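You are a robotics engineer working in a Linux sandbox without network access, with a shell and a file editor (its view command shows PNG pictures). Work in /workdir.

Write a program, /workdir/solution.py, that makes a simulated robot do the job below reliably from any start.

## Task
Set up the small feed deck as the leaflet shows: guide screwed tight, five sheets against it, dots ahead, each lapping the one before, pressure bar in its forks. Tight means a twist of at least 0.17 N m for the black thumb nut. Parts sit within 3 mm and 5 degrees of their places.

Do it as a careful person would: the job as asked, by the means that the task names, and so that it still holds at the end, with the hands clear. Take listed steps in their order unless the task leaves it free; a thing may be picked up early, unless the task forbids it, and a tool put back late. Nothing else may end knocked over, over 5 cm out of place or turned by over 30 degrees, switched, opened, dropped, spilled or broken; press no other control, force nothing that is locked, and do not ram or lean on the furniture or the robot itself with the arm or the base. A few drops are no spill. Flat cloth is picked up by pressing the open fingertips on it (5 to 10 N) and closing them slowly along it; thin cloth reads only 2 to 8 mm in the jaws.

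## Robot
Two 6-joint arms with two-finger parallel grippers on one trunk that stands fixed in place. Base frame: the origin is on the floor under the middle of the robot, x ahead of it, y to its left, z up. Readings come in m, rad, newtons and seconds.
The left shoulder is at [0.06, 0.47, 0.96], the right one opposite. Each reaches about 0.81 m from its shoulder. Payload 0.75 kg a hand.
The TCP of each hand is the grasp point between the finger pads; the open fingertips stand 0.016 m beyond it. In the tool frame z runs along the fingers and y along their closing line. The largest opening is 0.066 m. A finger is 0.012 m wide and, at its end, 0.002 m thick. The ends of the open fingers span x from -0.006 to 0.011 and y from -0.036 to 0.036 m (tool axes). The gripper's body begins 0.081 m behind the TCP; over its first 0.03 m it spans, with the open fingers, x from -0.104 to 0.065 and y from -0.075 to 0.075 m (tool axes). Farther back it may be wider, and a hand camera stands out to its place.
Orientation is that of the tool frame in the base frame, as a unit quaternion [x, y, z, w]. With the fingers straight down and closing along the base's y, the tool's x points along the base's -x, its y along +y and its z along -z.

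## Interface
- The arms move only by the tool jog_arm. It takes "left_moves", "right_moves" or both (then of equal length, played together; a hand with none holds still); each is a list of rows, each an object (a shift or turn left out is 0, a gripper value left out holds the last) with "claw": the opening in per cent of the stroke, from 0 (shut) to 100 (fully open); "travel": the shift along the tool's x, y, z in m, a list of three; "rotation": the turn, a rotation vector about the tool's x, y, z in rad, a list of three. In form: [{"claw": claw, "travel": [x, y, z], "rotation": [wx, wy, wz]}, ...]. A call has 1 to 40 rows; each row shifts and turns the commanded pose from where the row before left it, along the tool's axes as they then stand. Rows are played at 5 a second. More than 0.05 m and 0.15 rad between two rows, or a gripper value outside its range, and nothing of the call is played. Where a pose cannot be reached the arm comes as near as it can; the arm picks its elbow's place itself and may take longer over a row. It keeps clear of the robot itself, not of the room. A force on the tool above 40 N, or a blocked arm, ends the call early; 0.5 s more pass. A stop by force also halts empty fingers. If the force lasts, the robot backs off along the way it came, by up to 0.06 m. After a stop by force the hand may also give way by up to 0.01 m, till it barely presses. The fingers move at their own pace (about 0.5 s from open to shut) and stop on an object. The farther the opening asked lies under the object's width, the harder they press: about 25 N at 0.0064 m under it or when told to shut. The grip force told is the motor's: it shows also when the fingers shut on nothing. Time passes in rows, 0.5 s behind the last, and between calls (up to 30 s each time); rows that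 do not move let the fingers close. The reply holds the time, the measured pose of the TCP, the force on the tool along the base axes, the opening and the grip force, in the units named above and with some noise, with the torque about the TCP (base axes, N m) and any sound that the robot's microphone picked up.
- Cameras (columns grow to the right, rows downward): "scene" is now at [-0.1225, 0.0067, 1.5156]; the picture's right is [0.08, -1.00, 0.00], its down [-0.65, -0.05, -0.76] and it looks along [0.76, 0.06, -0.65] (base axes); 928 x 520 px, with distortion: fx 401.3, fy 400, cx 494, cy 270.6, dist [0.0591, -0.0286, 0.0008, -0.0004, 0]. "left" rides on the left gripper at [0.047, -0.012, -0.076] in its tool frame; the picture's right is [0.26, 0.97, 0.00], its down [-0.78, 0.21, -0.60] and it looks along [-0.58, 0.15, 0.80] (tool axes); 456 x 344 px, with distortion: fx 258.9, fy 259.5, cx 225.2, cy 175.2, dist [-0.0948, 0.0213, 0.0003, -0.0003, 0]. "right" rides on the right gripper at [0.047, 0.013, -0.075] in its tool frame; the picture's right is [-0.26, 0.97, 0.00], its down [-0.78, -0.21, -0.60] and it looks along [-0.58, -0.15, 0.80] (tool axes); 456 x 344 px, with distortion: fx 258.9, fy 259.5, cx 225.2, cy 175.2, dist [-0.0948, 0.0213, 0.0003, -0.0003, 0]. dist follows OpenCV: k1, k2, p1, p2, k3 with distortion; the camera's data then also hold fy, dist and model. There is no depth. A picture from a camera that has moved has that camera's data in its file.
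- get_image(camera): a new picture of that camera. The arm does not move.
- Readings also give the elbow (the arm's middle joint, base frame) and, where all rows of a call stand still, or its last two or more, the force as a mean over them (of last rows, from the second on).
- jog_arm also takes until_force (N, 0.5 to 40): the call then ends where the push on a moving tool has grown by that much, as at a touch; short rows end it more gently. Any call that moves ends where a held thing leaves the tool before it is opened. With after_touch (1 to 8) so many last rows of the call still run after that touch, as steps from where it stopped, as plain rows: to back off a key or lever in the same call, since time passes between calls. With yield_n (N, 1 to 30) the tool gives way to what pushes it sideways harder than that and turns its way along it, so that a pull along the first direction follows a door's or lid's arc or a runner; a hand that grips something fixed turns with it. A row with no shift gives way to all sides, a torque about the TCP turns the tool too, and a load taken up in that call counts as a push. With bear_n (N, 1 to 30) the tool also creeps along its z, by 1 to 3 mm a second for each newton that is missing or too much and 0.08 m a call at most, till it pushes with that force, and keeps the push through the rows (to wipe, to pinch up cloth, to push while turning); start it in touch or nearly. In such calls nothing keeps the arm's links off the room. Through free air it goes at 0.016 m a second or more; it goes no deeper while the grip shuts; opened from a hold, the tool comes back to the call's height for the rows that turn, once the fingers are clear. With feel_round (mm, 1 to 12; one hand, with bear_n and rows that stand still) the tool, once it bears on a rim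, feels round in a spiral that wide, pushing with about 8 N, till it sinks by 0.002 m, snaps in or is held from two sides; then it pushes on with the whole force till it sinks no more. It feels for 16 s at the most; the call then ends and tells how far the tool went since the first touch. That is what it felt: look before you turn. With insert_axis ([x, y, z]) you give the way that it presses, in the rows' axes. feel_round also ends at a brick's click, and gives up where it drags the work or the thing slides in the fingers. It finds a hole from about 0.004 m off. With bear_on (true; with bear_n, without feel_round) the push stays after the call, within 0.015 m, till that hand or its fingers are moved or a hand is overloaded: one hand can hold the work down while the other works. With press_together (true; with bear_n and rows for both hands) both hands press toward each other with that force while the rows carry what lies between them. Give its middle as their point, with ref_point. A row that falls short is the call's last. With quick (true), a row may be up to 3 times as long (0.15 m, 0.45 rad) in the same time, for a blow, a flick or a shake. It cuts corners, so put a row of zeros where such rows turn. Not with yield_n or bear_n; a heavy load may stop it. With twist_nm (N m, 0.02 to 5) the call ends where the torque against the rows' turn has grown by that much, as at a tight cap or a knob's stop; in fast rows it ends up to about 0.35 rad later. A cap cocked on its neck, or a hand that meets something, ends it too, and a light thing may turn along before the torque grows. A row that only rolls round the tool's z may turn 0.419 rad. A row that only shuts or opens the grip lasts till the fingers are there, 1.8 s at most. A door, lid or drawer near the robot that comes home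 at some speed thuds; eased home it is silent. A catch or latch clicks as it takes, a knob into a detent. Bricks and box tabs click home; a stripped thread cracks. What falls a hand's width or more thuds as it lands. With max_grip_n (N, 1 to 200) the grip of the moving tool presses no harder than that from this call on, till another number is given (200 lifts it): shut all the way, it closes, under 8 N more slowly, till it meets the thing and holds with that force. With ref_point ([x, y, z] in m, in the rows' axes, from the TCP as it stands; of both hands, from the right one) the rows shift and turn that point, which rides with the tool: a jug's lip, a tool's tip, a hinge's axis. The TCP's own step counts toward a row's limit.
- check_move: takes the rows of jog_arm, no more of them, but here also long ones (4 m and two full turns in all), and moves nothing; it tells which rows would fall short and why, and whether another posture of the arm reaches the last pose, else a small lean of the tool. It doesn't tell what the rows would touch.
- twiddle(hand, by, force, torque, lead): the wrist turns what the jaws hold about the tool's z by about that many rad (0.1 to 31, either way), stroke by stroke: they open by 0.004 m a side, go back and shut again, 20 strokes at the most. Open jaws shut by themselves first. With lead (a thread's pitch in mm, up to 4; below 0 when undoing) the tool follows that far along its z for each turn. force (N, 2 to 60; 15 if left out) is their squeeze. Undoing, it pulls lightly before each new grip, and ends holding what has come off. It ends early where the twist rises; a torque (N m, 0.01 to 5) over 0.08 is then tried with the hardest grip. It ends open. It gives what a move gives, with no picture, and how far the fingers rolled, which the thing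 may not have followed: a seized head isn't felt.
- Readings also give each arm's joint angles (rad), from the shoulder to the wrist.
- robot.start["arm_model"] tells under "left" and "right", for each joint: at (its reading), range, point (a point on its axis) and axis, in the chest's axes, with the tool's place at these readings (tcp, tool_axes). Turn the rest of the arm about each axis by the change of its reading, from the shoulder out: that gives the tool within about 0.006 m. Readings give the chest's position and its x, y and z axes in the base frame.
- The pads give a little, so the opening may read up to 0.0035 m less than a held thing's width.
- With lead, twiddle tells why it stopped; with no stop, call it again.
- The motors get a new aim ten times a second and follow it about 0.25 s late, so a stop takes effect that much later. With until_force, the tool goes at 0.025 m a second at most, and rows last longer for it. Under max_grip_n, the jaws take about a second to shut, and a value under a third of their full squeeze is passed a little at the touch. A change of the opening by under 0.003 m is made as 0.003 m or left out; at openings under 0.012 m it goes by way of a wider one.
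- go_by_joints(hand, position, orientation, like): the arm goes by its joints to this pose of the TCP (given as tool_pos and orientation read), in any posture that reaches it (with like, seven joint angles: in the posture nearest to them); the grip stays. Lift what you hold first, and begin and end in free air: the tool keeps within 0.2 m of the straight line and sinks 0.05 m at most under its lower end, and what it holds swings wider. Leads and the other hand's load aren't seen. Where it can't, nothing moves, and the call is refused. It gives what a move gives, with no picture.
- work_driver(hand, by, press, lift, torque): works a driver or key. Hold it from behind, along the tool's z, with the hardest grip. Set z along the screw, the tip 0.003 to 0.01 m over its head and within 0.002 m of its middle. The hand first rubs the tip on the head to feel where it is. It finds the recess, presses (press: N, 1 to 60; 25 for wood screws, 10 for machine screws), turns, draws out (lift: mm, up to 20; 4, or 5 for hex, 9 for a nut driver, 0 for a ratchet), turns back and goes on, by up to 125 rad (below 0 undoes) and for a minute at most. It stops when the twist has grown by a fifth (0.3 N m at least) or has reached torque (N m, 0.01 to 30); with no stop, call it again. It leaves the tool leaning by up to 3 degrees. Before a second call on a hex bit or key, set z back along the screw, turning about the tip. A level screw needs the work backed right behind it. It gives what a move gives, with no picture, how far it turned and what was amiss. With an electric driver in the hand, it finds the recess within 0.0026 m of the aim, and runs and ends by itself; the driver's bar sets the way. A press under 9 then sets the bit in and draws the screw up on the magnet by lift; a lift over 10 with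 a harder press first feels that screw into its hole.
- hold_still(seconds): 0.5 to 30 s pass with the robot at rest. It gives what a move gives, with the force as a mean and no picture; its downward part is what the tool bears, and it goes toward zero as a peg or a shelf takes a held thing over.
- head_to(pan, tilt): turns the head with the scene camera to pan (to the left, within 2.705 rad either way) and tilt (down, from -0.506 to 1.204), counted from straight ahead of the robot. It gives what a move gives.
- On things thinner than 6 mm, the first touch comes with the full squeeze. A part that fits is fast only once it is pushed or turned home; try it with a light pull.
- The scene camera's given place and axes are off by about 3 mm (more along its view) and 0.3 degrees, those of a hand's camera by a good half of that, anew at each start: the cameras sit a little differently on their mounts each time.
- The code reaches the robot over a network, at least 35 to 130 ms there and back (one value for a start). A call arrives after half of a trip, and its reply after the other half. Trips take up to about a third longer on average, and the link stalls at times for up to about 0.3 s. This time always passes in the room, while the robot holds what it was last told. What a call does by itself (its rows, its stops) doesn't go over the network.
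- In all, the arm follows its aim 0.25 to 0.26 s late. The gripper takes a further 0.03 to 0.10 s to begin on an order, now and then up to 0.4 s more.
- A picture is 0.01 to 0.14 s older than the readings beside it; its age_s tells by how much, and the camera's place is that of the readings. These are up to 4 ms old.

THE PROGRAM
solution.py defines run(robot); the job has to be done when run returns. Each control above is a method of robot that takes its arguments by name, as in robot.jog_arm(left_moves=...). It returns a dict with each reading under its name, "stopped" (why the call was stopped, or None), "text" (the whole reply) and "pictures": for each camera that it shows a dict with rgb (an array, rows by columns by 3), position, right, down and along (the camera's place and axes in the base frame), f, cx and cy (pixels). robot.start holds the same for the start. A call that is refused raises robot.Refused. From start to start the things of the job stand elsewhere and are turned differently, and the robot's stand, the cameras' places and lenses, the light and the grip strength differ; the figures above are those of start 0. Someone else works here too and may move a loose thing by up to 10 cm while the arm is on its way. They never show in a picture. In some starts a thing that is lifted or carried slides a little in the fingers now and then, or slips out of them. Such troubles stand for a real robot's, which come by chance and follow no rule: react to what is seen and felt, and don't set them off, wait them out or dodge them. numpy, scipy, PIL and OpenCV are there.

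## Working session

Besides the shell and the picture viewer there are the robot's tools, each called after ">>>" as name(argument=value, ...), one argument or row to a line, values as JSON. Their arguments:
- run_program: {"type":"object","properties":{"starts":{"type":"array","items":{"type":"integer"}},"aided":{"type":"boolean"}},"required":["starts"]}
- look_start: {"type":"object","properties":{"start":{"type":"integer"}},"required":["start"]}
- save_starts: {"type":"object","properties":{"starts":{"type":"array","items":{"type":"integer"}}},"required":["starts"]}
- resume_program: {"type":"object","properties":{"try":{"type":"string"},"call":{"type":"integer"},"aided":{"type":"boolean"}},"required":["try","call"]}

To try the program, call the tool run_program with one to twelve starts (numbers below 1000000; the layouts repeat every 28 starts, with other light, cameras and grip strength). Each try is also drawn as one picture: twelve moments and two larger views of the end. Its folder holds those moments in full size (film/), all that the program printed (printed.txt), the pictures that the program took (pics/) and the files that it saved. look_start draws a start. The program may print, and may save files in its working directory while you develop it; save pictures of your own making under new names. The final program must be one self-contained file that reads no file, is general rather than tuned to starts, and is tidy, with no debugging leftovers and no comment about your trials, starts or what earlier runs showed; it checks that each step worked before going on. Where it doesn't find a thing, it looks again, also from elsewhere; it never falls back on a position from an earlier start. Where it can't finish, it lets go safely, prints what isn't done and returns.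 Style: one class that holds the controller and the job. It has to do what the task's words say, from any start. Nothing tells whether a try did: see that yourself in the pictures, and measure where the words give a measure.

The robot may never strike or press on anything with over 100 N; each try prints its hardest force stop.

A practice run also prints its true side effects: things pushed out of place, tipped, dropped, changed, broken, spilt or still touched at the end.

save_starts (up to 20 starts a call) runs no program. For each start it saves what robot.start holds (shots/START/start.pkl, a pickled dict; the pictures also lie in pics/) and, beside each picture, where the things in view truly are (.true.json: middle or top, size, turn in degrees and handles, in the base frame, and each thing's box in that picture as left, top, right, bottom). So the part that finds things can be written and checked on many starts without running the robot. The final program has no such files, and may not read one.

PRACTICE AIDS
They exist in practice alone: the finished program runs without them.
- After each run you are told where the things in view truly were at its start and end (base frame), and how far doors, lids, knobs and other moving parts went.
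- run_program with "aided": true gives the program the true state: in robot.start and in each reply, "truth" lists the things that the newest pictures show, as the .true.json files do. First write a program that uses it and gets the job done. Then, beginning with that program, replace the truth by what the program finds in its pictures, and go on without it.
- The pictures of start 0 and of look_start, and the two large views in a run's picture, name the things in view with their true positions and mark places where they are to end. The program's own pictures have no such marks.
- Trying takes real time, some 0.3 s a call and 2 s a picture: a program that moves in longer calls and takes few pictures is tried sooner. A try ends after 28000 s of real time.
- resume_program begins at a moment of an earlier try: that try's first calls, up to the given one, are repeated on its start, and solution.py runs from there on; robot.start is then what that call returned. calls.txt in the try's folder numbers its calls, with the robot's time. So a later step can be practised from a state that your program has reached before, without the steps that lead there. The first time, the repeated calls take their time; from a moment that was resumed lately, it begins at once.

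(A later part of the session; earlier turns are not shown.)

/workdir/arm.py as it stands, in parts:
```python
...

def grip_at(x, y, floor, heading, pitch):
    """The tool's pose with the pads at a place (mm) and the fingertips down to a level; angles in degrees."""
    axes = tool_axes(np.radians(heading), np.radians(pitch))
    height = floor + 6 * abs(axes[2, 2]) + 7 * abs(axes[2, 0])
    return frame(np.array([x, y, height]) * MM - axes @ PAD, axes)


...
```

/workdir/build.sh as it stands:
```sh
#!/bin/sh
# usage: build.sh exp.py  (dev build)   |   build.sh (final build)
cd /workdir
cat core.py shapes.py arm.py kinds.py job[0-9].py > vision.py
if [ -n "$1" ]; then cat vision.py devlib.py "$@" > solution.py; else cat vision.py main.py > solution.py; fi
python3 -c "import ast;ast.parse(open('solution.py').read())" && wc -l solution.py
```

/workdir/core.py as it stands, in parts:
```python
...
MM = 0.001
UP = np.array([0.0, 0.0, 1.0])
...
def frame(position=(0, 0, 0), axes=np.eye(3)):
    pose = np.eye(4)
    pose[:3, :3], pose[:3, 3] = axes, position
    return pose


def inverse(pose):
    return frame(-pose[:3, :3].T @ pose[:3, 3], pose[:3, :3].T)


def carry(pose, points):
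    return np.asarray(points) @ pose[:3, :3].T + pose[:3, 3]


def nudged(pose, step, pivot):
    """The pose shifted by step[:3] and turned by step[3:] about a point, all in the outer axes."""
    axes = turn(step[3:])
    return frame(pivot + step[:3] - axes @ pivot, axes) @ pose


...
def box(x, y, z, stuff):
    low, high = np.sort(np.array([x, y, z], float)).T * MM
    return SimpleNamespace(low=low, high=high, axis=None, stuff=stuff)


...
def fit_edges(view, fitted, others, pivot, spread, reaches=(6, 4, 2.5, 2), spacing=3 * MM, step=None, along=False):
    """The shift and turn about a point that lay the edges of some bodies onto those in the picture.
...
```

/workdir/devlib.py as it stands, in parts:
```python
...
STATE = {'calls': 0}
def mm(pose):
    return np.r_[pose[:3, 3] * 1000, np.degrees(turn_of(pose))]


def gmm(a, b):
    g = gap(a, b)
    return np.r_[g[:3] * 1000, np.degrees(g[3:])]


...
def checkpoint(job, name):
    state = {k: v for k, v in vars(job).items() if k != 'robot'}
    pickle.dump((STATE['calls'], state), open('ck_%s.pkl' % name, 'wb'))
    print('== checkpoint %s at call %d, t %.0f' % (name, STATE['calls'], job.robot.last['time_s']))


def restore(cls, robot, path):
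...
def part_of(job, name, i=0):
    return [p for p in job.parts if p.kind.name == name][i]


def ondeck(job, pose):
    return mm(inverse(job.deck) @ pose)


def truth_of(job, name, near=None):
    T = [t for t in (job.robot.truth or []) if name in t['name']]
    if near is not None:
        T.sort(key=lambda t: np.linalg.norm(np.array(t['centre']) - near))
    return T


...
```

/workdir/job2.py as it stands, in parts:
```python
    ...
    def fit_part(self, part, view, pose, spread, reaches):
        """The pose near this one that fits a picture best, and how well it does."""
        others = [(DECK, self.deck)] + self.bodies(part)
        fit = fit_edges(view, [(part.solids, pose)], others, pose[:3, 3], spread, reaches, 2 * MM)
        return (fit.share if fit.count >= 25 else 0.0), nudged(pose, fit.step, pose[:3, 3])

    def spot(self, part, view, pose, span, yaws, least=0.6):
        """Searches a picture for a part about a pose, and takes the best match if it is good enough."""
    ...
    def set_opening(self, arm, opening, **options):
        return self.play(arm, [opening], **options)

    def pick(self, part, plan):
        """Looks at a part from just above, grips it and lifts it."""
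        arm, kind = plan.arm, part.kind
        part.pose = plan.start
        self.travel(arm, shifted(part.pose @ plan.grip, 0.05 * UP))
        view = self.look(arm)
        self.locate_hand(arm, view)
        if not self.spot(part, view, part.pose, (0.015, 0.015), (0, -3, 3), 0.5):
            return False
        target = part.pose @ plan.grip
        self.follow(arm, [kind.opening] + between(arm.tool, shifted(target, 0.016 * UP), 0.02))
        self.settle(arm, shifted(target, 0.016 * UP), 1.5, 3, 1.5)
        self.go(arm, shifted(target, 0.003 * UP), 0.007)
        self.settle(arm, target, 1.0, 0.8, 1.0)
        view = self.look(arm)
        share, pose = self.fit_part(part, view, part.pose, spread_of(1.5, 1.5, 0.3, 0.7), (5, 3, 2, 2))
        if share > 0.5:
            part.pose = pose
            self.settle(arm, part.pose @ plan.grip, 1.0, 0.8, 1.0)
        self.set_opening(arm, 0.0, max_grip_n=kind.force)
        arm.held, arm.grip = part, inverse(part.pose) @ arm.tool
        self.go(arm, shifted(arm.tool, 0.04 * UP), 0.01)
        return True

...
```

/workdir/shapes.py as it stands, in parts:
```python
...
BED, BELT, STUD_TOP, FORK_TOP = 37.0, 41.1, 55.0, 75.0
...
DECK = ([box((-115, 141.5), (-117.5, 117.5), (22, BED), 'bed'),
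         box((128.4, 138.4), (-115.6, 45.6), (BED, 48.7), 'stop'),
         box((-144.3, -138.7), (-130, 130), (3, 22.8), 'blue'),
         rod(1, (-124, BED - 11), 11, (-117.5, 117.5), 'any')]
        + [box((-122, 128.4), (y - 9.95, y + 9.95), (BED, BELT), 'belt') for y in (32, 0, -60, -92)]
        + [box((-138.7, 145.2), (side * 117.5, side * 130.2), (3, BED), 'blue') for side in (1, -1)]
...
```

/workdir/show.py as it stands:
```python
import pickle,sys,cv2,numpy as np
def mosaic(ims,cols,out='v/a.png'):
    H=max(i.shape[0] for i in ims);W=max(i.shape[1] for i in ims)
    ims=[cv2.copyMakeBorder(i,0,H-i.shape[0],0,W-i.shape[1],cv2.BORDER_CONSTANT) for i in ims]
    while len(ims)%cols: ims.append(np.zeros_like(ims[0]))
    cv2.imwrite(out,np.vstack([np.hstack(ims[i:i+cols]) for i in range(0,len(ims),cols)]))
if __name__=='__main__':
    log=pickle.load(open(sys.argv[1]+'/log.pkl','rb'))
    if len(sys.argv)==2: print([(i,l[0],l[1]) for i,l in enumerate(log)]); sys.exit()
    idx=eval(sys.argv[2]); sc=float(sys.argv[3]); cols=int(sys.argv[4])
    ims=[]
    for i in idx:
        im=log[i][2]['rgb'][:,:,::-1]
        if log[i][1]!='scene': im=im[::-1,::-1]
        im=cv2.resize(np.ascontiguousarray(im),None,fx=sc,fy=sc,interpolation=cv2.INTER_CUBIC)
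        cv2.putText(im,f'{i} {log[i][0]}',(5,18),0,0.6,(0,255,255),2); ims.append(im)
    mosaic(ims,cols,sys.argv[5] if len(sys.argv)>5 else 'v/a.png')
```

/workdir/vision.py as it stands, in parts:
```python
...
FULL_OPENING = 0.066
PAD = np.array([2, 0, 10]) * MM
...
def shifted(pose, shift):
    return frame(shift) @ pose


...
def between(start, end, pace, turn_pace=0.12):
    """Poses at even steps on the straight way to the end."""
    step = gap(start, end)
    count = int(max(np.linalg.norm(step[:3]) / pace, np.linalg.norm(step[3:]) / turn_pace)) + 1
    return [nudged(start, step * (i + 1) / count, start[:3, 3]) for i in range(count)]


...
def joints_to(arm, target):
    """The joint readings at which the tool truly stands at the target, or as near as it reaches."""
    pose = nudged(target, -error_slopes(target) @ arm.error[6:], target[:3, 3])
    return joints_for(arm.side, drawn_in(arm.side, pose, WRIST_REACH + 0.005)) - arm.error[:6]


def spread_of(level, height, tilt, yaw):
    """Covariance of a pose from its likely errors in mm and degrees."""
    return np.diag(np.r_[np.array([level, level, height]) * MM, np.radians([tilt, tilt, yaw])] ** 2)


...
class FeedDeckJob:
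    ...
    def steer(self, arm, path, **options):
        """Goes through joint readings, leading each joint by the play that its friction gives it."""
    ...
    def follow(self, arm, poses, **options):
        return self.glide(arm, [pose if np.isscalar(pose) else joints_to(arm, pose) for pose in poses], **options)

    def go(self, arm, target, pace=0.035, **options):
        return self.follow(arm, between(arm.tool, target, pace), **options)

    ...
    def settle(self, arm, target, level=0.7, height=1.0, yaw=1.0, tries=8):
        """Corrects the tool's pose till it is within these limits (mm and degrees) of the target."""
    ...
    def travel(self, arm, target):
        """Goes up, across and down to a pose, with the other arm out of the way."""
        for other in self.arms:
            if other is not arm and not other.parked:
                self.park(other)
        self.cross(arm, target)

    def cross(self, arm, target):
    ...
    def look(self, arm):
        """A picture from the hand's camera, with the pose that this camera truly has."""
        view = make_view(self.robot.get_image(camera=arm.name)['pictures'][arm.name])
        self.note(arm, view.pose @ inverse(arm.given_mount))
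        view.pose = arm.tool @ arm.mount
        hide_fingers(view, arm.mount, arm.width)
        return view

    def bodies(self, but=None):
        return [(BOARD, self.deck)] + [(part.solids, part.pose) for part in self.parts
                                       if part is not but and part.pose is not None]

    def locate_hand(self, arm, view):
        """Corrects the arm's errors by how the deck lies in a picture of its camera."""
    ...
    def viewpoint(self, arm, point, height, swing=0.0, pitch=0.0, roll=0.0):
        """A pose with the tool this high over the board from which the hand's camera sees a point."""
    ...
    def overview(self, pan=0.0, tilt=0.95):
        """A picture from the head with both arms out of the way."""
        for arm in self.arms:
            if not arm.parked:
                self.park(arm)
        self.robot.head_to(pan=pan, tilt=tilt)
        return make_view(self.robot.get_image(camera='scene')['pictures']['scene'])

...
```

```bash
cd /workdir && cat devlib.py e3.py lg.py
```

```text
# ================================================================ development only
import pickle, time, copy, traceback, os
np.set_printoptions(suppress=True, precision=2, linewidth=200)
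LOG = []      # pictures
STATE = {'calls': 0}


def mm(pose):
    return np.r_[pose[:3, 3] * 1000, np.degrees(turn_of(pose))]


def gmm(a, b):
    g = gap(a, b)
    return np.r_[g[:3] * 1000, np.degrees(g[3:])]


class Spy:
    def __init__(self, robot):
        self._r = robot
        self.start = robot.start
        self.Refused = robot.Refused
        self.last = robot.start
        self.truth = robot.start.get('truth')

    def __getattr__(self, name):
        f = getattr(self._r, name)

        def call(**kw):
            r = f(**kw)
            STATE['calls'] += 1
            if 'truth' in r:
                self.truth = r['truth']
            if name == 'get_image':
                LOG.append(dict(call=STATE['calls'], cam=kw['camera'], picture=r['pictures'][kw['camera']], truth=r.get('truth'), fits=[],
                                last={k: v for k, v in self.last.items() if k not in ('pictures', 'truth', 'text')}))
            elif 'time_s' in r:
                self.last = r
                if r.get('stopped'):
                    print('   [%d] %s stopped: %s' % (STATE['calls'], name, r['stopped']))
                if 'sound' in r and r['sound']:
                    print('   [%d] sound: %s' % (STATE['calls'], r['sound']))
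            return r
        return call


_fit_edges = fit_edges


def fit_edges(view, fitted, others, pivot, spread, *a, **k):
    r = _fit_edges(view, fitted, others, pivot, spread, *a, **k)
    for i in range(len(LOG) - 1, max(-1, len(LOG) - 8), -1):
        e = LOG[i]
        if e['picture']['rgb'].shape == view.rgb.shape and np.array_equal(e['picture']['rgb'][::40, ::40], view.rgb[::40, ::40]):
            name = next((n for n in ('DECK', 'GUIDE', 'NUT', 'SHEET', 'BAR') if len(globals()[n]) == len(fitted[0][0]) and np.allclose(globals()[n][0].high, fitted[0][0][0].high)), '?')
            e['fits'].append(dict(name=name, pose=view.pose.copy(), hidden=view.hidden, fitted=copy.deepcopy([p for _, p in fitted]), step=r.step, share=r.share, count=r.count,
                                  pivot=np.array(pivot), spread=spread,
                                  px=(r.edges.pixels + r.edges.normals * (r.offsets - r.misses)[:, None]) if hasattr(r, 'edges') else np.zeros((0, 2)), good=getattr(r, 'good', [])))
            if STATE.get('verbose', True):
                print('      pic %d %s fit %s share %.2f n %d rms %.2f step %s sd %s' % (i, e['cam'], name, r.share, r.count, r.rms, np.r_[r.step[:3] * 1000, np.degrees(r.step[3:])],
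                      np.sqrt(np.diag(r.spread)) * np.r_[[1000] * 3, [57.3] * 3]))
            break
    return r


def checkpoint(job, name):
    state = {k: v for k, v in vars(job).items() if k != 'robot'}
    pickle.dump((STATE['calls'], state), open('ck_%s.pkl' % name, 'wb'))
    print('== checkpoint %s at call %d, t %.0f' % (name, STATE['calls'], job.robot.last['time_s']))


def restore(cls, robot, path):
    job = cls.__new__(cls)
    STATE['calls'], state = pickle.load(open(path, 'rb'))
    vars(job).update(state)
    job.robot = robot
    for p in job.parts:
        p.kind = getattr(KINDS, p.kind.name)
        p.solids = p.kind.solids
    return job


def part_of(job, name, i=0):
    return [p for p in job.parts if p.kind.name == name][i]


def ondeck(job, pose):
    return mm(inverse(job.deck) @ pose)


def truth_of(job, name, near=None):
    T = [t for t in (job.robot.truth or []) if name in t['name']]
    if near is not None:
        T.sort(key=lambda t: np.linalg.norm(np.array(t['centre']) - near))
    return T


def run(robot):
    spy = Spy(robot)
    t0 = time.process_time()
    try:
        dev_run(spy)
    except Exception:
        traceback.print_exc()
        print(traceback.format_exc()[-1500:])
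    finally:
        pickle.dump(LOG, open('log.pkl', 'wb'))
        print('calls %d pictures %d cpu %.0f t %.0f' % (STATE['calls'], len(LOG), time.process_time() - t0, spy.last['time_s']))


def dev_run(robot):
    STATE['verbose'] = False
    job = FeedDeckJob(robot)
    job.survey()
    print([(p.kind.name, None if p.pose is None else np.round(ondeck(job, p.pose)[[0, 1, 5]])) for p in job.parts])
    checkpoint(job, 'cal')
    STATE['verbose'] = True
    guide = part_of(job, 'guide')
    place = job.deck @ frame(np.array([2.4, 78.5, BED]) * MM)
    plan = job.plan(guide, guide.pose, [(0, place)])
    print(plan.cost, plan.arm.name, mm(plan.grip))
    arm = plan.arm
    print('pick', job.pick(guide, plan), arm.width, robot.last[arm.name + '_gripper_force'], gmm(plan.grip, arm.grip))
    print('hold', job.check_hold(arm), gmm(plan.grip, arm.grip))
    checkpoint(job, 'held')
    job.travel(arm, shifted(place @ arm.grip, 0.045 * UP))
    print('hold', job.check_hold(arm), gmm(plan.grip, arm.grip))
    job.go(arm, shifted(place @ arm.grip, 0.027 * UP), 0.01)
    print(job.settle(arm, shifted(place @ arm.grip, 0.022 * UP), 0.7, 1.0, 0.4))
    print('hold', job.check_hold(arm), gmm(plan.grip, arm.grip), gmm(place, guide.pose))
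    print(truth_of(job, 'guide'))
    checkpoint(job, 'over')
"""python3 lg.py RUN "[idx]" scale cols [nofit]: mosaic of logged pictures with fits"""
import pickle,sys,cv2,numpy as np,glob
from show import mosaic
def load(run):
    d=glob.glob('runs/%s*'%run)[0]
    return pickle.load(open(d+'/log.pkl','rb'))
def render(e,sc,fits=True,txt=''):
    im=cv2.resize(np.ascontiguousarray(e['picture']['rgb'][:,:,::-1]),None,fx=sc,fy=sc,interpolation=cv2.INTER_CUBIC)
    if fits:
        for f in e['fits']:
            for u,g in zip(f['px'],f['good']):
                cv2.circle(im,tuple(int(a*16) for a in (u+0.5)*sc-0.5),12,(0,255,0) if g else (0,0,255),-1,cv2.LINE_AA,4)
    if e['cam']!='scene': im=np.ascontiguousarray(im[::-1,::-1])
    cv2.putText(im,txt,(5,18),0,0.6,(0,255,255),2)
    return im
if __name__=='__main__':
    log=load(sys.argv[1])
    if len(sys.argv)==2: print([(i,l['call'],l['cam'][0],''.join(f['name'][0] for f in l['fits'])) for i,l in enumerate(log)]); sys.exit()
    idx=eval(sys.argv[2]); sc=float(sys.argv[3]); cols=int(sys.argv[4])
    mosaic([render(log[i],sc if log[i]['cam']!='scene' or len(idx)==1 else sc/2,len(sys.argv)<6,'%d c%d %s'%(i%len(log),log[i]['call'],log[i]['cam'])) for i in idx],cols)
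```

```bash
cd /workdir && python3 lg.py 018 && python3 lg.py 018 "[9,10,11,12,13]" 1.2 3; cat runs/018_start10/printed.txt | tail -40; cat runs/018_start10/calls.txt | tail -25 | cut -c1-200; ls runs/018_start10 runs/018_start10/film; cat show.py
```

```text
[(0, 4, 's', 'DDDSSSSSSSSSSSSSSSSSSSSBBBBGGGGNNNNNNNN'), (1, 7, 'l', 'D'), (2, 10, 'l', 'D'), (3, 13, 'l', 'D'), (4, 16, 'l', 'D'), (5, 20, 'r', 'D'), (6, 23, 'r', 'D'), (7, 26, 'r', 'D'), (8, 29, 'r', 'D'), (9, 31, 'r', 'DG'), (10, 36, 'r', 'G'), (11, 39, 'r', 'DG'), (12, 41, 'r', 'DG'), (13, 47, 'r', 'DG')]
[('sheet', array([116., 332.,   1.])), ('sheet', array([-64., 190.,   2.])), ('sheet', array([116., 248.,  -2.])), ('sheet', array([-64., 274.,  -1.])), ('sheet', array([-64., 358.,   1.])), ('bar', array([  24., -346.,   -1.])), ('guide', array([  -4., -196.,   -0.])), ('nut', array([-143., -158.,   -0.])), ('nut', array([ 135., -204.,   -0.]))]
== checkpoint cal at call 29, t 74
0.0 right [  2. -26.  22.   0. 180.   0.]
      pic 9 right fit DECK share 0.71 n 25 rms 0.39 step [ 0.06  0.72  1.16 -0.1  -0.03 -0.02] sd [1.75 0.53 0.57 0.18 0.21 0.17]
      pic 9 right fit GUIDE share 0.93 n 267 rms 0.27 step [-1.1  -0.85  0.98  0.62  0.    0.05] sd [0.35 0.12 0.59 0.48 0.24 0.07]
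      pic 10 right fit GUIDE share 0.03 n 6 rms 0.47 step [-0.02  1.72 -0.22 -0.02  0.01  0.41] sd [1.5  0.48 1.48 0.3  0.3  0.26]
pick True 0.0 18.1 [-1.27 -1.29  0.45 -0.35  0.11  0.29]
      pic 11 right fit DECK share 0.84 n 118 rms 0.53 step [ 0.35  1.48  0.74 -0.19  0.17 -0.25] sd [0.72 0.4  0.4  0.16 0.15 0.13]
      pic 11 right fit GUIDE share 0.18 n 13 rms 0.49 step [ 0.06 -0.66  4.68  1.28  1.45 -0.27] sd [2.   0.18 1.09 0.88 1.61 0.38]
hold False [-1.27 -1.29  0.45 -0.35  0.11  0.29]
== checkpoint held at call 39, t 86
      pic 12 right fit DECK share 0.99 n 338 rms 0.30 step [ 0.78 -1.29  0.03  0.26  0.03  0.11] sd [0.53 0.15 0.17 0.08 0.15 0.12]
      pic 12 right fit GUIDE share 0.70 n 42 rms 0.18 step [ 0.04  1.61 -7.2  -2.43  0.56  0.58] sd [2.   0.11 1.15 0.83 0.55 0.17]
hold True [-1.33 -3.79  7.55  2.07 -0.41 -0.35]
True
      pic 13 right fit DECK share 0.95 n 245 rms 0.29 step [ 0.22  0.13  0.3   0.09 -0.01  0.03] sd [0.46 0.12 0.12 0.07 0.14 0.1 ]
      pic 13 right fit GUIDE share 0.42 n 25 rms 0.20 step [-0.    0.17  0.31  0.13  0.07 -0.01] sd [2.   0.78 1.65 0.87 1.88 0.85]
hold False [-1.33 -3.79  7.55  2.07 -0.41 -0.35] [ 0.18 -0.45 22.25  0.01 -0.    0.14]
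[{'name': 'aluminium guide', 'centre': [0.334, -0.365, 0.746], 'size': [0.055, 0.22, 0.021], 'yaw': -91.0, 'tilt': 0, 'foot_top_z': [0.736, 0.757]}]
== checkpoint over at call 47, t 94
calls 47 pictures 14 cpu 40 t 94
23 67.2 s get_image
24 70.0 s jog_arm
25 71.1 s hold_still
26 71.1 s get_image
27 73.3 s jog_arm
28 74.4 s hold_still
29 74.5 s get_image
30 79.4 s jog_arm
31 79.5 s get_image
32 81.2 s jog_arm
33 82.2 s jog_arm
34 83.0 s jog_arm
35 83.8 s jog_arm
36 83.8 s get_image
37 84.9 s jog_arm
38 86.5 s jog_arm
39 86.6 s get_image
40 89.8 s jog_arm
41 89.8 s get_image
42 90.8 s jog_arm
43 91.6 s jog_arm
44 92.4 s jog_arm
45 93.2 s jog_arm
46 94.0 s jog_arm
47 94.0 s get_image
runs/018_start10:
calls.txt
ck_cal.pkl
ck_held.pkl
ck_over.pkl
film
film.png
log.pkl
pics
printed.txt
solution.py

runs/018_start10/film:
00_0s.png
01_7s.png
02_8s.png
03_42s.png
04_49s.png
05_60s.png
06_66s.png
07_71s.png
08_79s.png
09_85s.png
10_91s.png
11_94s.png
import pickle,sys,cv2,numpy as np
def mosaic(ims,cols,out='v/a.png'):
    H=max(i.shape[0] for i in ims);W=max(i.shape[1] for i in ims)
    ims=[cv2.copyMakeBorder(i,0,H-i.shape[0],0,W-i.shape[1],cv2.BORDER_CONSTANT) for i in ims]
    while len(ims)%cols: ims.append(np.zeros_like(ims[0]))
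    cv2.imwrite(out,np.vstack([np.hstack(ims[i:i+cols]) for i in range(0,len(ims),cols)]))
if __name__=='__main__':
    log=pickle.load(open(sys.argv[1]+'/log.pkl','rb'))
    if len(sys.argv)==2: print([(i,l[0],l[1]) for i,l in enumerate(log)]); sys.exit()
    idx=eval(sys.argv[2]); sc=float(sys.argv[3]); cols=int(sys.argv[4])
    ims=[]
    for i in idx:
        im=log[i][2]['rgb'][:,:,::-1]
        if log[i][1]!='scene': im=im[::-1,::-1]
        im=cv2.resize(np.ascontiguousarray(im),None,fx=sc,fy=sc,interpolation=cv2.INTER_CUBIC)
        cv2.putText(im,f'{i} {log[i][0]}',(5,18),0,0.6,(0,255,255),2); ims.append(im)
    mosaic(ims,cols,sys.argv[5] if len(sys.argv)>5 else 'v/a.png')
```

View /workdir/v/a.png

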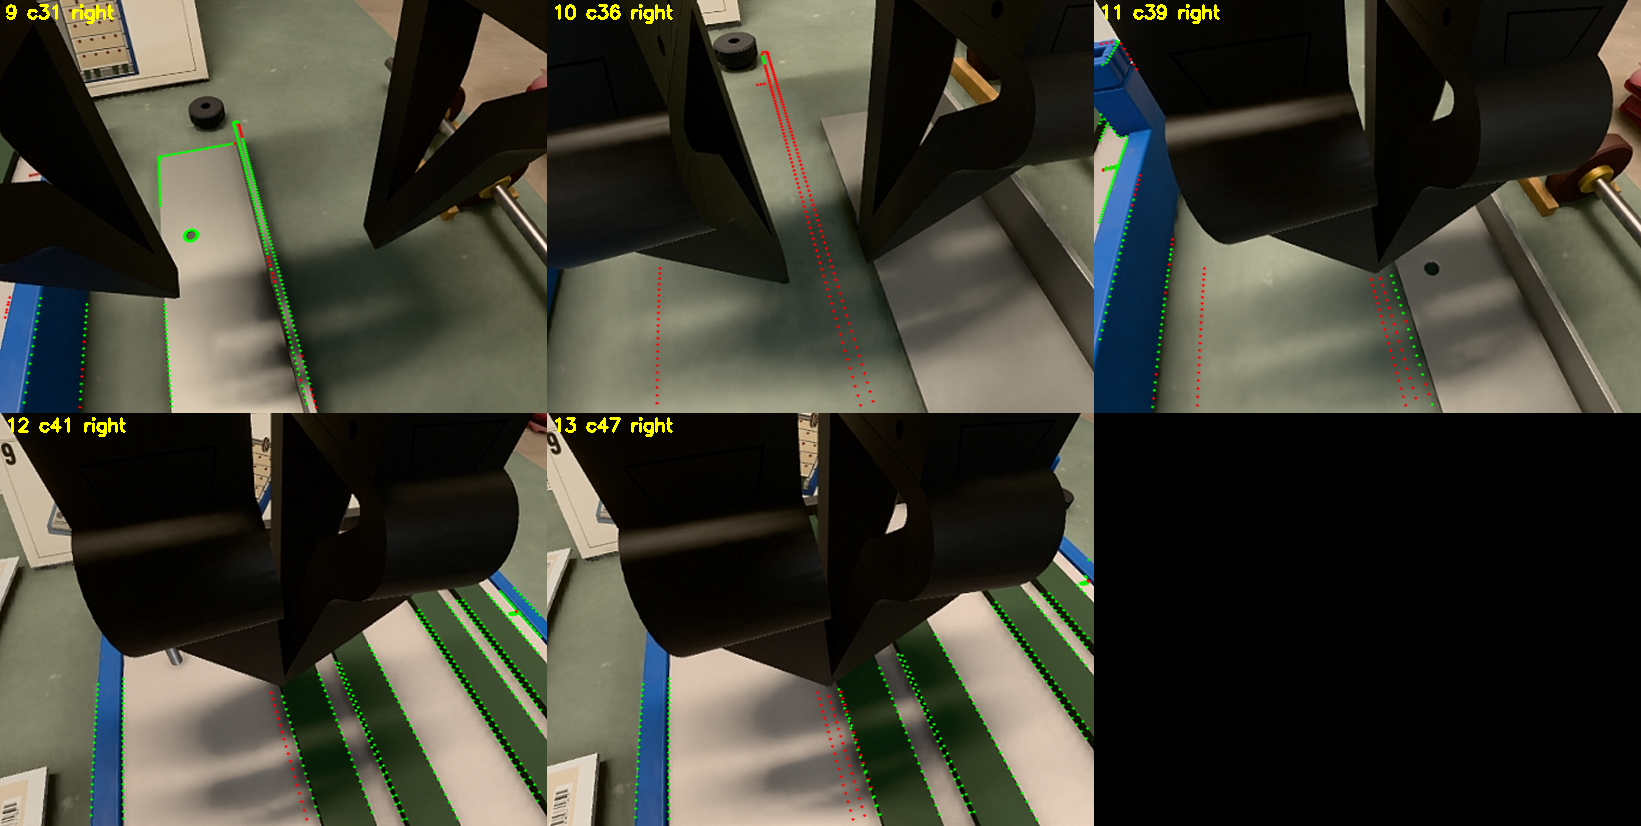

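```bash
cd /workdir && python3 - <<'EOF'
s=open('job2.py').read()
i=s.index("    def pick(self, part, plan):")
s=s[:i]+'''    def holds(self, arm, kind):
        return -0.0045 < arm.width - kind.width < 0.002 and arm.width > 0.0008

    def let_go(self, arm, opening=FULL_OPENING, rise=0.06):
        """Opens the fingers, draws them up and opens them all the way."""
        arm.held = None
        self.set_opening(arm, opening)
        self.follow(arm, between(arm.tool, shifted(arm.tool, rise * UP), 0.012) + [FULL_OPENING])

    def pick(self, part, plan):
        """Looks at a part from just above, grips it and lifts it."""
        arm, kind = plan.arm, part.kind
        part.pose = plan.start
        self.travel(arm, shifted(part.pose @ plan.grip, 0.05 * UP))
        view = self.look(arm)
        self.locate_hand(arm, view)
        if not self.spot(part, view, part.pose, (0.015, 0.015), (0, -3, 3), 0.5):
            return False
        target = part.pose @ plan.grip
        self.follow(arm, [kind.opening] + between(arm.tool, shifted(target, 0.016 * UP), 0.02))
        self.settle(arm, shifted(target, 0.016 * UP), 1.5, 3, 1.5)
        self.go(arm, shifted(target, 0.003 * UP), 0.007)
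        self.settle(arm, target, 1.0, 0.8, 1.0)
        share, pose = self.fit_part(part, self.look(arm), part.pose, spread_of(1.5, 1.5, 0.3, 0.7), (5, 3, 2, 2))
        if share > 0.4:
            part.pose = pose
            self.settle(arm, part.pose @ plan.grip, 1.0, 0.8, 1.0)
            self.set_opening(arm, 0.0, max_grip_n=kind.force)
        if not self.holds(arm, kind):
            self.let_go(arm, kind.opening)
            return False
        arm.held, arm.grip = part, inverse(part.pose) @ arm.tool
        self.go(arm, shifted(arm.tool, 0.04 * UP), 0.01)
        return True

    def check_hold(self, arm):
        """Finds where the held part now sits in the fingers."""
        part, view = arm.held, self.look(arm)
        self.locate_hand(arm, view)
        axes = np.kron(np.eye(2), arm.tool[:3, :3])
        spread = axes @ np.diag(np.r_[np.array([2, 1, 2]) * MM, np.radians([1, 3, 1])] ** 2) @ axes.T
        pivot = carry(arm.tool, PAD)
        fit = fit_edges(view, [(part.solids, part.pose)], [(DECK, self.deck)] + self.bodies(part), pivot, spread,
                        (10, 7, 5, 3, 2, 2), 2 * MM)
        if fit.share > 0.45:
            part.pose = nudged(part.pose, fit.step, pivot)
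            arm.grip = inverse(part.pose) @ arm.tool
        return fit.share > 0.45

    def search(self, part):
        part.pose = None
        view = self.overview()
        return self.spot(part, view, self.deck @ part.kind.lying, (0.22, 0.45), (0, -4, 4), 0.68)
'''
open('job2.py','w').write(s)
EOF
cat > e4.py <<'EOF'


def dev_run(robot):
    job = restore(FeedDeckJob, robot, '/workdir/runs/018_start10/ck_cal.pkl')
    guide = part_of(job, 'guide')
    place = job.deck @ frame(np.array([2.4, 78.5, BED]) * MM)
    for k in range(3):
        plan = job.plan(guide, guide.pose, [(0, place)])
        arm = plan.arm
        ok = job.pick(guide, plan)
        print('pick', ok, arm.width, robot.last[arm.name + '_gripper_force'])
        if ok:
            break
        STATE['verbose'] = False
        print(job.search(guide), ondeck(job, guide.pose))
        STATE['verbose'] = True
    print('hold', job.check_hold(arm), gmm(plan.grip, arm.grip))
    checkpoint(job, 'held')
    job.travel(arm, shifted(place @ arm.grip, 0.045 * UP))
    print('hold', job.check_hold(arm), gmm(plan.grip, arm.grip))
    job.go(arm, shifted(place @ arm.grip, 0.027 * UP), 0.01)
    print(job.settle(arm, shifted(place @ arm.grip, 0.022 * UP), 0.7, 1.0, 0.4))
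    print('hold', job.check_hold(arm), gmm(plan.grip, arm.grip), gmm(place, guide.pose))
    print(truth_of(job, 'guide'))
    checkpoint(job, 'over')
    other = job.arms[0]
    for sw, pitch, roll in ((0, 0.4, 0), (-0.5, 0.7, 0)):
        job.cross(other, job.viewpoint(other, guide.pose[:3, 3], 0.14, sw, pitch, roll))
        view = job.look(other)
        job.locate_hand(other, view)
        share, pose = job.fit_part(guide, view, guide.pose, spread_of(2, 2, 2, 1), (7, 5, 3, 2, 2))
        print(share, gmm(place, pose), mm(other.tool))
    robot.get_image(camera='scene')
EOF
./build.sh e4.py
```

```text
1141 solution.py
```

>>> resume_program(
  try="runs/018_start10",
  call=29,
  aided=true,
)

```text
start 10: the program ran to its end; ended at 118 s after 33 calls; force stops 0; side effects: fd guide is still touched; picture: runs/019_start10/film.png
truly, at the start (base frame, m): small feed deck middle [0.377, -0.1, 0.774], turned -90.0 degrees; aluminium guide middle [0.372, -0.295, 0.746], turned -90.0 degrees; small tag sheet middle [0.312, 0.09, 0.746], turned 2.0 degrees; small tag sheet middle [0.312, 0.174, 0.746], turned -1.0 degrees; small tag sheet middle [0.312, 0.258, 0.746], turned 1.0 degrees; small tag sheet middle [0.492, 0.148, 0.746], turned -2.0 degrees; small tag sheet middle [0.492, 0.232, 0.746], turned 1.0 degrees; pressure bar middle [0.402, -0.449, 0.758], turned 0.0 degrees; black thumb nut middle [0.233, -0.258, 0.743], turned 98.0 degrees; black thumb nut middle [0.512, -0.304, 0.743], turned -109.0 degrees; feed deck board middle [0.482, -0.1, 0.742], turned -90.0 degrees
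truly, at the end (base frame, m): small feed deck middle [0.377, -0.1, 0.774], turned -90.0 degrees; aluminium guide middle [0.381, -0.021, 0.808], turned -90.0 degrees; small tag sheet middle [0.312, 0.09, 0.746], turned 2.0 degrees; small tag sheet middle [0.312, 0.174, 0.746], turned -1.0 degrees; small tag sheet middle [0.312, 0.258, 0.746], turned 1.0 degrees; small tag sheet middle [0.492, 0.148, 0.746], turned -2.0 degrees; small tag sheet middle [0.492, 0.232, 0.746], turned 1.0 degrees; pressure bar middle [0.402, -0.449, 0.758], turned 0.0 degrees; black thumb nut middle [0.233, -0.258, 0.743], turned 98.0 degrees; black thumb nut middle [0.512, -0.304, 0.743], turned -109.0 degrees; feed deck board middle [0.482, -0.1, 0.742], turned -90.0 degrees; feed deck leaflet middle [0.658, -0.1, 0.869], turned -90.0 degrees
 0.48 step [-0.01  0.41 -0.04 -0.01  0.02  0.63] sd [1.5  0.63 1.48 0.3  0.3  0.35]
pick False 0.066 0.0
True [ -41.38 -265.75   -1.01   -0.22   -0.04   -0.7 ]
      pic 3 right fit DECK share 0.00 n 0 rms 9.00 step [0. 0. 0. 0. 0. 0.] sd [2.14 1.28 1.09 0.23 0.24 0.21]
      pic 3 right fit GUIDE share 0.86 n 237 rms 0.25 step [ 0.35 -0.12  1.22  0.61  0.12  0.09] sd [0.33 0.12 0.6  0.49 0.24 0.08]
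      pic 4 right fit GUIDE share 0.77 n 183 rms 0.44 step [-0.   -0.15 -0.4   0.16 -0.01 -0.12] sd [1.5  0.04 0.2  0.21 0.27 0.07]
pick True 0.0025 23.1
      pic 5 right fit DECK share 1.00 n 8 rms 0.22 step [-1.67  0.12 -0.68 -0.02  0.16  0.08] sd [1.45 0.86 0.87 0.22 0.2  0.19]
      pic 5 right fit GUIDE share 0.70 n 53 rms 0.24 step [-0.01  0.37 -1.76  1.87  0.45 -0.11] sd [2.   0.09 0.34 0.28 0.5  0.15]
hold True [ 0.38  0.34  2.59 -1.89 -0.31  0.01]
== checkpoint held at call 51, t 104
      pic 6 right fit DECK share 0.99 n 361 rms 0.30 step [ 0.6  -0.39  0.61  0.18 -0.02  0.05] sd [0.57 0.16 0.18 0.09 0.15 0.12]
      pic 6 right fit GUIDE share 0.67 n 51 rms 0.40 step [ 0.   -0.15 -0.27  0.4  -0.3  -0.12] sd [2.   0.1  0.58 0.42 0.55 0.17]
hold True [ 0.43  0.56  2.84 -2.29 -0.03  0.15]
True
      pic 7 right fit DECK share 0.99 n 286 rms 0.28 step [ 0.05  0.12  0.28  0.02 -0.01 -0.  ] sd [0.47 0.11 0.1  0.07 0.14 0.11]
      pic 7 right fit GUIDE share 0.72 n 55 rms 0.38 step [-0.01  0.23 -0.3  -0.02  0.66  0.34] sd [2.   0.09 0.49 0.35 0.5  0.15]
hold True [ 0.32  0.32  3.16 -2.28 -0.68 -0.21] [ 0.16 -0.52 21.85 -0.3   0.6   0.3 ]
[{'name': 'aluminium guide', 'centre': [0.38, -0.022, 0.807], 'size': [0.055, 0.22, 0.021], 'yaw': -90.0, 'tilt': 3, 'foot_top_z': [0.794, 0.82]}]
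== checkpoint over at call 57, t 110
      pic 8 left fit DECK share 0.65 n 730 rms 0.43 step [ 0.02  0.19 -0.74 -0.11 -0.01 -0.07] sd [0.43 0.34 0.73 0.12 0.13 0.12]
      pic 8 left fit GUIDE share 0.66 n 483 rms 0.44 step [ 1.86 -0.07  2.33 -3.37 -1.24 -0.02] sd [0.5  0.62 0.55 0.43 0.25 0.31]
0.6634615384615384 [ 2.02 -0.59 24.18 -3.68 -0.63  0.26] [280.97  80.66 892.6   76.87 138.77 -13.99]
      pic 9 left fit DECK share 0.86 n 582 rms 0.31 step [0.74 0.17 0.64 0.03 0.08 0.05] sd [1.17 0.83 0.91 0.14 0.12 0.14]
      pic 9 left fit GUIDE share 0.71 n 381 rms 0.53 step [ 0.61  0.2   1.37 -5.78 -1.32  0.09] sd [0.32 1.89 0.54 0.36 0.26 0.8 ]
0.7068645640074211 [ 0.77 -0.32 23.23 -6.09 -0.71  0.36] [304.96 309.44 887.23  99.34 105.87 -35.62]
calls 62 pictures 11 cpu 7 t 117
```

```bash
cd /workdir && python3 lg.py 019 "[4,5,7,8,9,10]" 1.3 3
```

```text
(no output)
```

View /workdir/v/a.png

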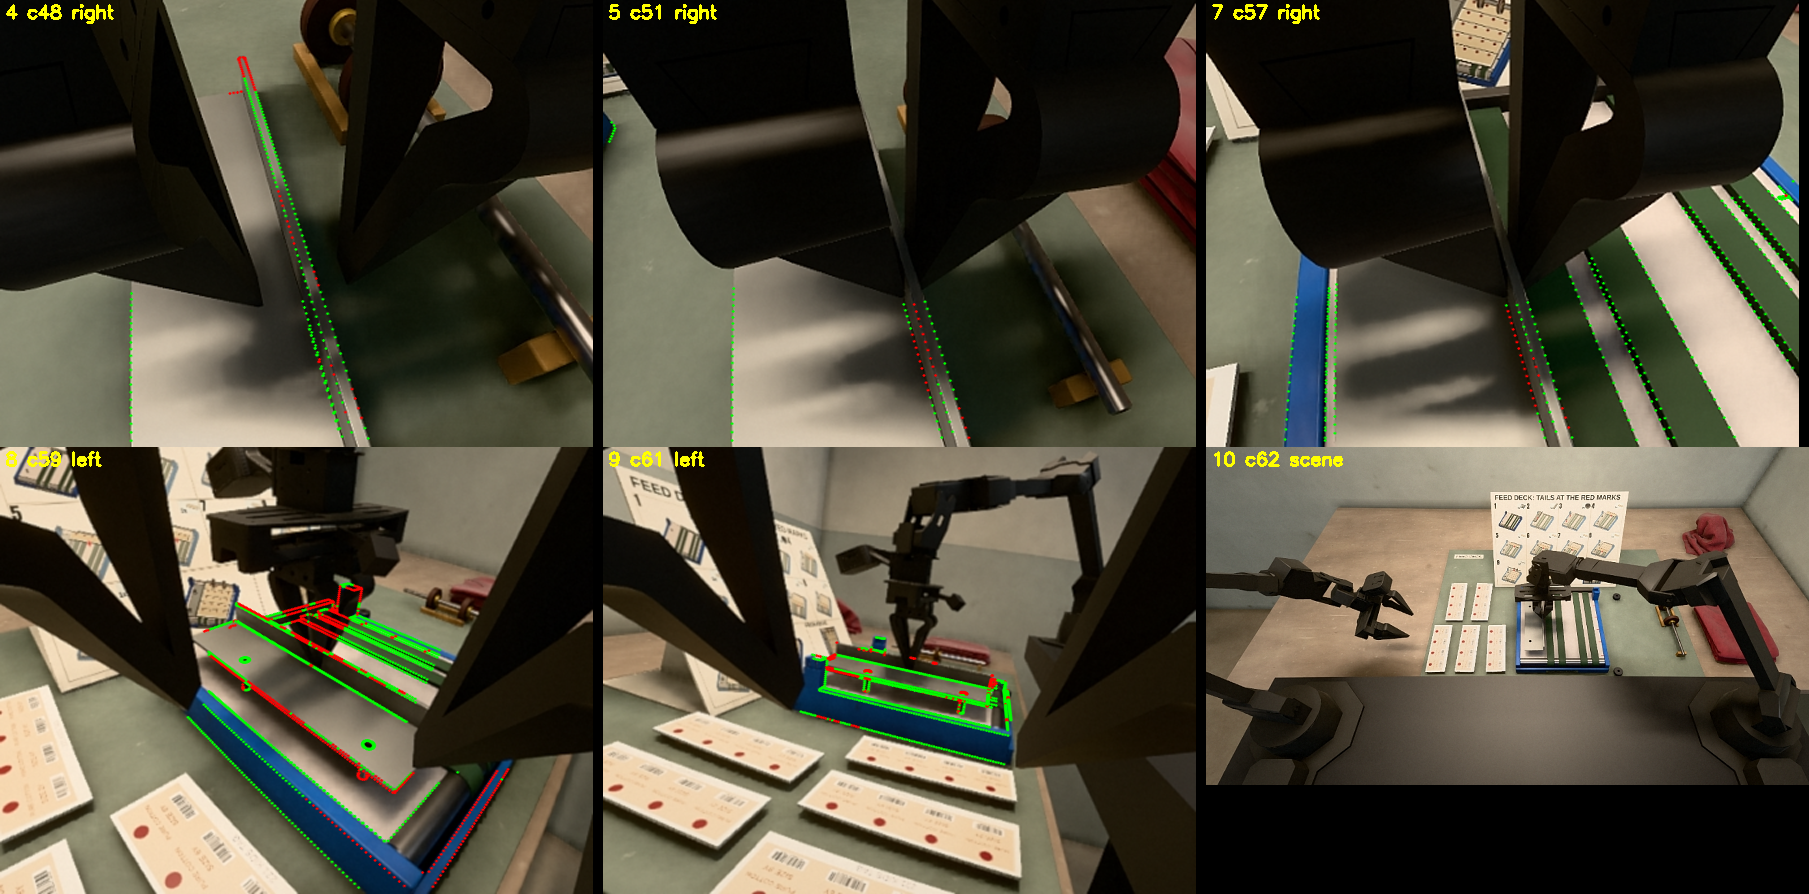

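```bash
cd /workdir && cat >> shapes.py <<'EOF'

# A hand as the other hand's camera sees it (tool axes); the fingers are added for their opening.
HAND = [box((-32, 32), (-62, 62), (-112, -62), 'any'), box((-30, 65), (-36, 36), (-210, -62), 'any'),
        box((-104, -30), (-22, 22), (-150, -81), 'any')]
EOF
python3 - <<'EOF'
s=open('/workdir/arm.py').read()
s=s.replace('''def grip_at(''','''def hand_solids(opening):
    """Boxes round the hand and its fingers."""
    half = opening / MM / 2
    steps = (((-6, 12), 5, (4, 17)), ((-8, 15), 10, (-10, 4)), ((-11, 20), 17, (-25, -10)), ((-18, 31), 28, (-66, -25)))
    return HAND + [box(x, (side * half, side * (half + thickness)), z, 'any') for x, thickness, z in steps for side in (-1, 1)]


def grip_at(''')
open('/workdir/arm.py','w').write(s)
EOF
cat > e5.py <<'EOF'


def witness(job, part, place, tag):
    other = job.arms[0]
    arm = job.arms[1]
    view = job.look(other)
    job.parts.append(SimpleNamespace(solids=hand_solids(arm.width), pose=arm.tool))
    job.locate_hand(other, view)
    share, pose = job.fit_part(part, view, part.pose, spread_of(2, 2, 2, 1), (7, 5, 3, 2, 2))
    job.parts.pop()
    print(tag, 'witness %.2f' % share, gmm(place, pose), 'believed', gmm(place, part.pose), [(t['centre'], t['yaw'], t['tilt']) for t in truth_of(job, 'guide')])
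    return pose


def dev_run(robot):
    job = restore(FeedDeckJob, robot, '/workdir/runs/019_start10/ck_over.pkl')
    STATE['verbose'] = False
    guide = part_of(job, 'guide')
    place = job.deck @ frame(np.array([2.4, 78.5, BED]) * MM)
    other, arm = job.arms
    job.cross(other, job.viewpoint(other, guide.pose[:3, 3], 0.12, 0, 0.55, 0))
    guide.pose = witness(job, guide, place, 'first')
    arm.grip = inverse(guide.pose) @ arm.tool
    print(job.settle(arm, shifted(place @ arm.grip, 0.022 * UP), 0.5, 1.0, 0.3))
    guide.pose = witness(job, guide, place, 'second')
    arm.grip = inverse(guide.pose) @ arm.tool
    checkpoint(job, 'over')
    for h in (20, 18, 16, 14, 12, 9, 6, 3, 0, -2):
        job.steer(arm, [joints_to(arm, shifted(place @ arm.grip, h * MM * UP))])
        print(h, 'F', arm.force, 'aim-read', gmm(arm.read, arm.aim))
        witness(job, guide, place, '   ')
EOF
./build.sh e5.py
```

```text
1150 solution.py
```

>>> resume_program(
  try="runs/019_start10",
  call=57,
  aided=true,
)

```text
start 10: the program ran to its end; ended at 133 s after 29 calls; force stops 0; side effects: fd guide is still touched; picture: runs/020_start10/film.png
truly, at the start (base frame, m): small feed deck middle [0.377, -0.1, 0.774], turned -90.0 degrees; aluminium guide middle [0.372, -0.295, 0.746], turned -90.0 degrees; small tag sheet middle [0.312, 0.09, 0.746], turned 2.0 degrees; small tag sheet middle [0.312, 0.174, 0.746], turned -1.0 degrees; small tag sheet middle [0.312, 0.258, 0.746], turned 1.0 degrees; small tag sheet middle [0.492, 0.148, 0.746], turned -2.0 degrees; small tag sheet middle [0.492, 0.232, 0.746], turned 1.0 degrees; pressure bar middle [0.402, -0.449, 0.758], turned 0.0 degrees; black thumb nut middle [0.233, -0.258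, 0.743], turned 98.0 degrees; black thumb nut middle [0.512, -0.304, 0.743], turned -109.0 degrees; feed deck board middle [0.482, -0.1, 0.742], turned -90.0 degrees
truly, at the end (base frame, m): small feed deck middle [0.377, -0.1, 0.774], turned -90.0 degrees; aluminium guide middle [0.384, -0.023, 0.8], turned -89.0 degrees; small tag sheet middle [0.312, 0.09, 0.746], turned 2.0 degrees; small tag sheet middle [0.312, 0.174, 0.746], turned -1.0 degrees; small tag sheet middle [0.312, 0.258, 0.746], turned 1.0 degrees; small tag sheet middle [0.492, 0.148, 0.746], turned -2.0 degrees; small tag sheet middle [0.492, 0.232, 0.746], turned 1.0 degrees; pressure bar middle [0.402, -0.449, 0.758], turned 0.0 degrees; black thumb nut middle [0.233, -0.258, 0.743], turned 98.0 degrees; black thumb nut middle [0.512, -0.304, 0.743], turned -109.0 degrees; feed deck board middle [0.482, -0.1, 0.742], turned -90.0 degrees; feed deck leaflet middle [0.658, -0.1, 0.869], turned -90.0 degrees
first witness 0.69 [ 1.32  1.01 24.97 -4.86 -0.2  -0.55] believed [ 0.16 -0.52 21.85 -0.3   0.6   0.3 ] [([0.38, -0.022, 0.808], -90.0, 3)]
True
second witness 0.71 [-0.43  0.16 20.91 -0.37  0.17  0.02] believed [ 0.34 -0.07 20.88 -0.    0.45  0.04] [([0.379, -0.024, 0.803], -89.0, 2)]
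== checkpoint over at call 66, t 120
20 F [ 5.4  7.9 -3.8] aim-read [ 3.93 -0.45 10.14  1.21 -0.83 -0.2 ]
    witness 0.70 [ 0.89  0.76 20.88  0.01 -0.06 -0.12] believed [ 0.54  0.24 20.62 -0.01 -0.15 -0.19] [([0.38, -0.024, 0.802], -90.0, 3)]
18 F [1.4 0.8 1. ] aim-read [-1.84 -0.62 -2.23 -0.2  -0.06  0.51]
    witness 0.71 [ 2.4  -0.32 19.61  0.88  0.06  0.15] believed [ 2.38 -0.43 19.62  0.43 -0.13 -0.17] [([0.382, -0.025, 0.802], -90.0, 4)]
16 F [-3.1 -4.1  1.3] aim-read [-0.87  2.93 -0.58  0.22 -0.46  0.12]
    witness 0.70 [ 3.13  0.81 20.47  0.63 -0.2   0.54] believed [ 3.    0.05 20.    0.32 -0.37  0.16] [([0.383, -0.024, 0.802], -89.0, 3)]
14 F [3.9 2.2 5.2] aim-read [-4.58 -1.16 -5.27 -0.69  0.46 -0.19]
    witness 0.65 [ 4.24  1.07 18.85  2.49 -0.14  0.65] believed [ 3.74  1.38 18.87  0.81 -0.69 -0.05] [([0.383, -0.023, 0.802], -89.0, 5)]
12 F [-3.3 -5.1  3. ] aim-read [-3.69 -0.17 -5.34 -0.49  0.26  0.39]
    witness 0.66 [ 4.18  1.06 18.97  2.29 -0.11  0.49] believed [ 3.68  1.33 18.9   0.69 -0.58 -0.17] [([0.383, -0.023, 0.802], -89.0, 5)]
9 F [ 1.3 -1.3  6.1] aim-read [ -4.74  -1.41 -10.06  -0.68   0.41   0.36]
    witness 0.64 [ 4.43  0.96 18.55  2.57 -0.18  0.66] believed [ 4.    1.59 18.67  0.81 -0.69 -0.16] [([0.383, -0.023, 0.801], -89.0, 6)]
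6 F [-0.7 -2.4  8.6] aim-read [ -5.22  -1.84 -12.25  -0.91   0.63   0.47]
    witness 0.66 [ 4.78  2.44 18.79  4.23  0.    0.72] believed [ 4.58  2.11 18.02  1.05 -0.9  -0.26] [([0.383, -0.022, 0.801], -89.0, 7)]
3 F [-0.2 -2.9  8.4] aim-read [ -5.1   -1.88 -13.85  -0.92   0.74   0.45]
    witness 0.68 [ 4.7   2.99 18.79  5.94  0.04  0.7 ] believed [ 4.5   2.15 16.64  1.06 -1.01 -0.25] [([0.383, -0.023, 0.801], -89.0, 9)]
0 F [-5.6 -9.1  8.1] aim-read [ -3.86   0.79 -10.97  -0.27   0.35   0.35]
    witness 0.57 [ 3.32  7.18 15.53 -1.89  0.95 -0.49] believed [ 4.42  1.67 12.71  0.83 -0.79 -0.24] [([0.383, -0.023, 0.8], -89.0, 15)]
-2 F [-1.3 -4.5 10.1] aim-read [ -5.95  -1.68 -13.4   -0.72   0.73   0.34]
    witness 0.61 [ 4.06  7.12 14.36 -0.62  0.31  0.25] believed [ 4.92  2.24 11.18  0.95 -0.89 -0.23] [([0.384, -0.023, 0.8], -89.0, 17)]
calls 86 pictures 12 cpu 6 t 133
```

```bash
cd /workdir && cat runs/020*/printed.txt | head -12; python3 lg.py 020 "[0,1,4,5,7,11]" 1.3 3
```

```text
first witness 0.69 [ 1.32  1.01 24.97 -4.86 -0.2  -0.55] believed [ 0.16 -0.52 21.85 -0.3   0.6   0.3 ] [([0.38, -0.022, 0.808], -90.0, 3)]
True
second witness 0.71 [-0.43  0.16 20.91 -0.37  0.17  0.02] believed [ 0.34 -0.07 20.88 -0.    0.45  0.04] [([0.379, -0.024, 0.803], -89.0, 2)]
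== checkpoint over at call 66, t 120
20 F [ 5.4  7.9 -3.8] aim-read [ 3.93 -0.45 10.14  1.21 -0.83 -0.2 ]
    witness 0.70 [ 0.89  0.76 20.88  0.01 -0.06 -0.12] believed [ 0.54  0.24 20.62 -0.01 -0.15 -0.19] [([0.38, -0.024, 0.802], -90.0, 3)]
18 F [1.4 0.8 1. ] aim-read [-1.84 -0.62 -2.23 -0.2  -0.06  0.51]
    witness 0.71 [ 2.4  -0.32 19.61  0.88  0.06  0.15] believed [ 2.38 -0.43 19.62  0.43 -0.13 -0.17] [([0.382, -0.025, 0.802], -90.0, 4)]
16 F [-3.1 -4.1  1.3] aim-read [-0.87  2.93 -0.58  0.22 -0.46  0.12]
    witness 0.70 [ 3.13  0.81 20.47  0.63 -0.2   0.54] believed [ 3.    0.05 20.    0.32 -0.37  0.16] [([0.383, -0.024, 0.802], -89.0, 3)]
14 F [3.9 2.2 5.2] aim-read [-4.58 -1.16 -5.27 -0.69  0.46 -0.19]
    witness 0.65 [ 4.24  1.07 18.85  2.49 -0.14  0.65] believed [ 3.74  1.38 18.87  0.81 -0.69 -0.05] [([0.383, -0.023, 0.802], -89.0, 5)]
```

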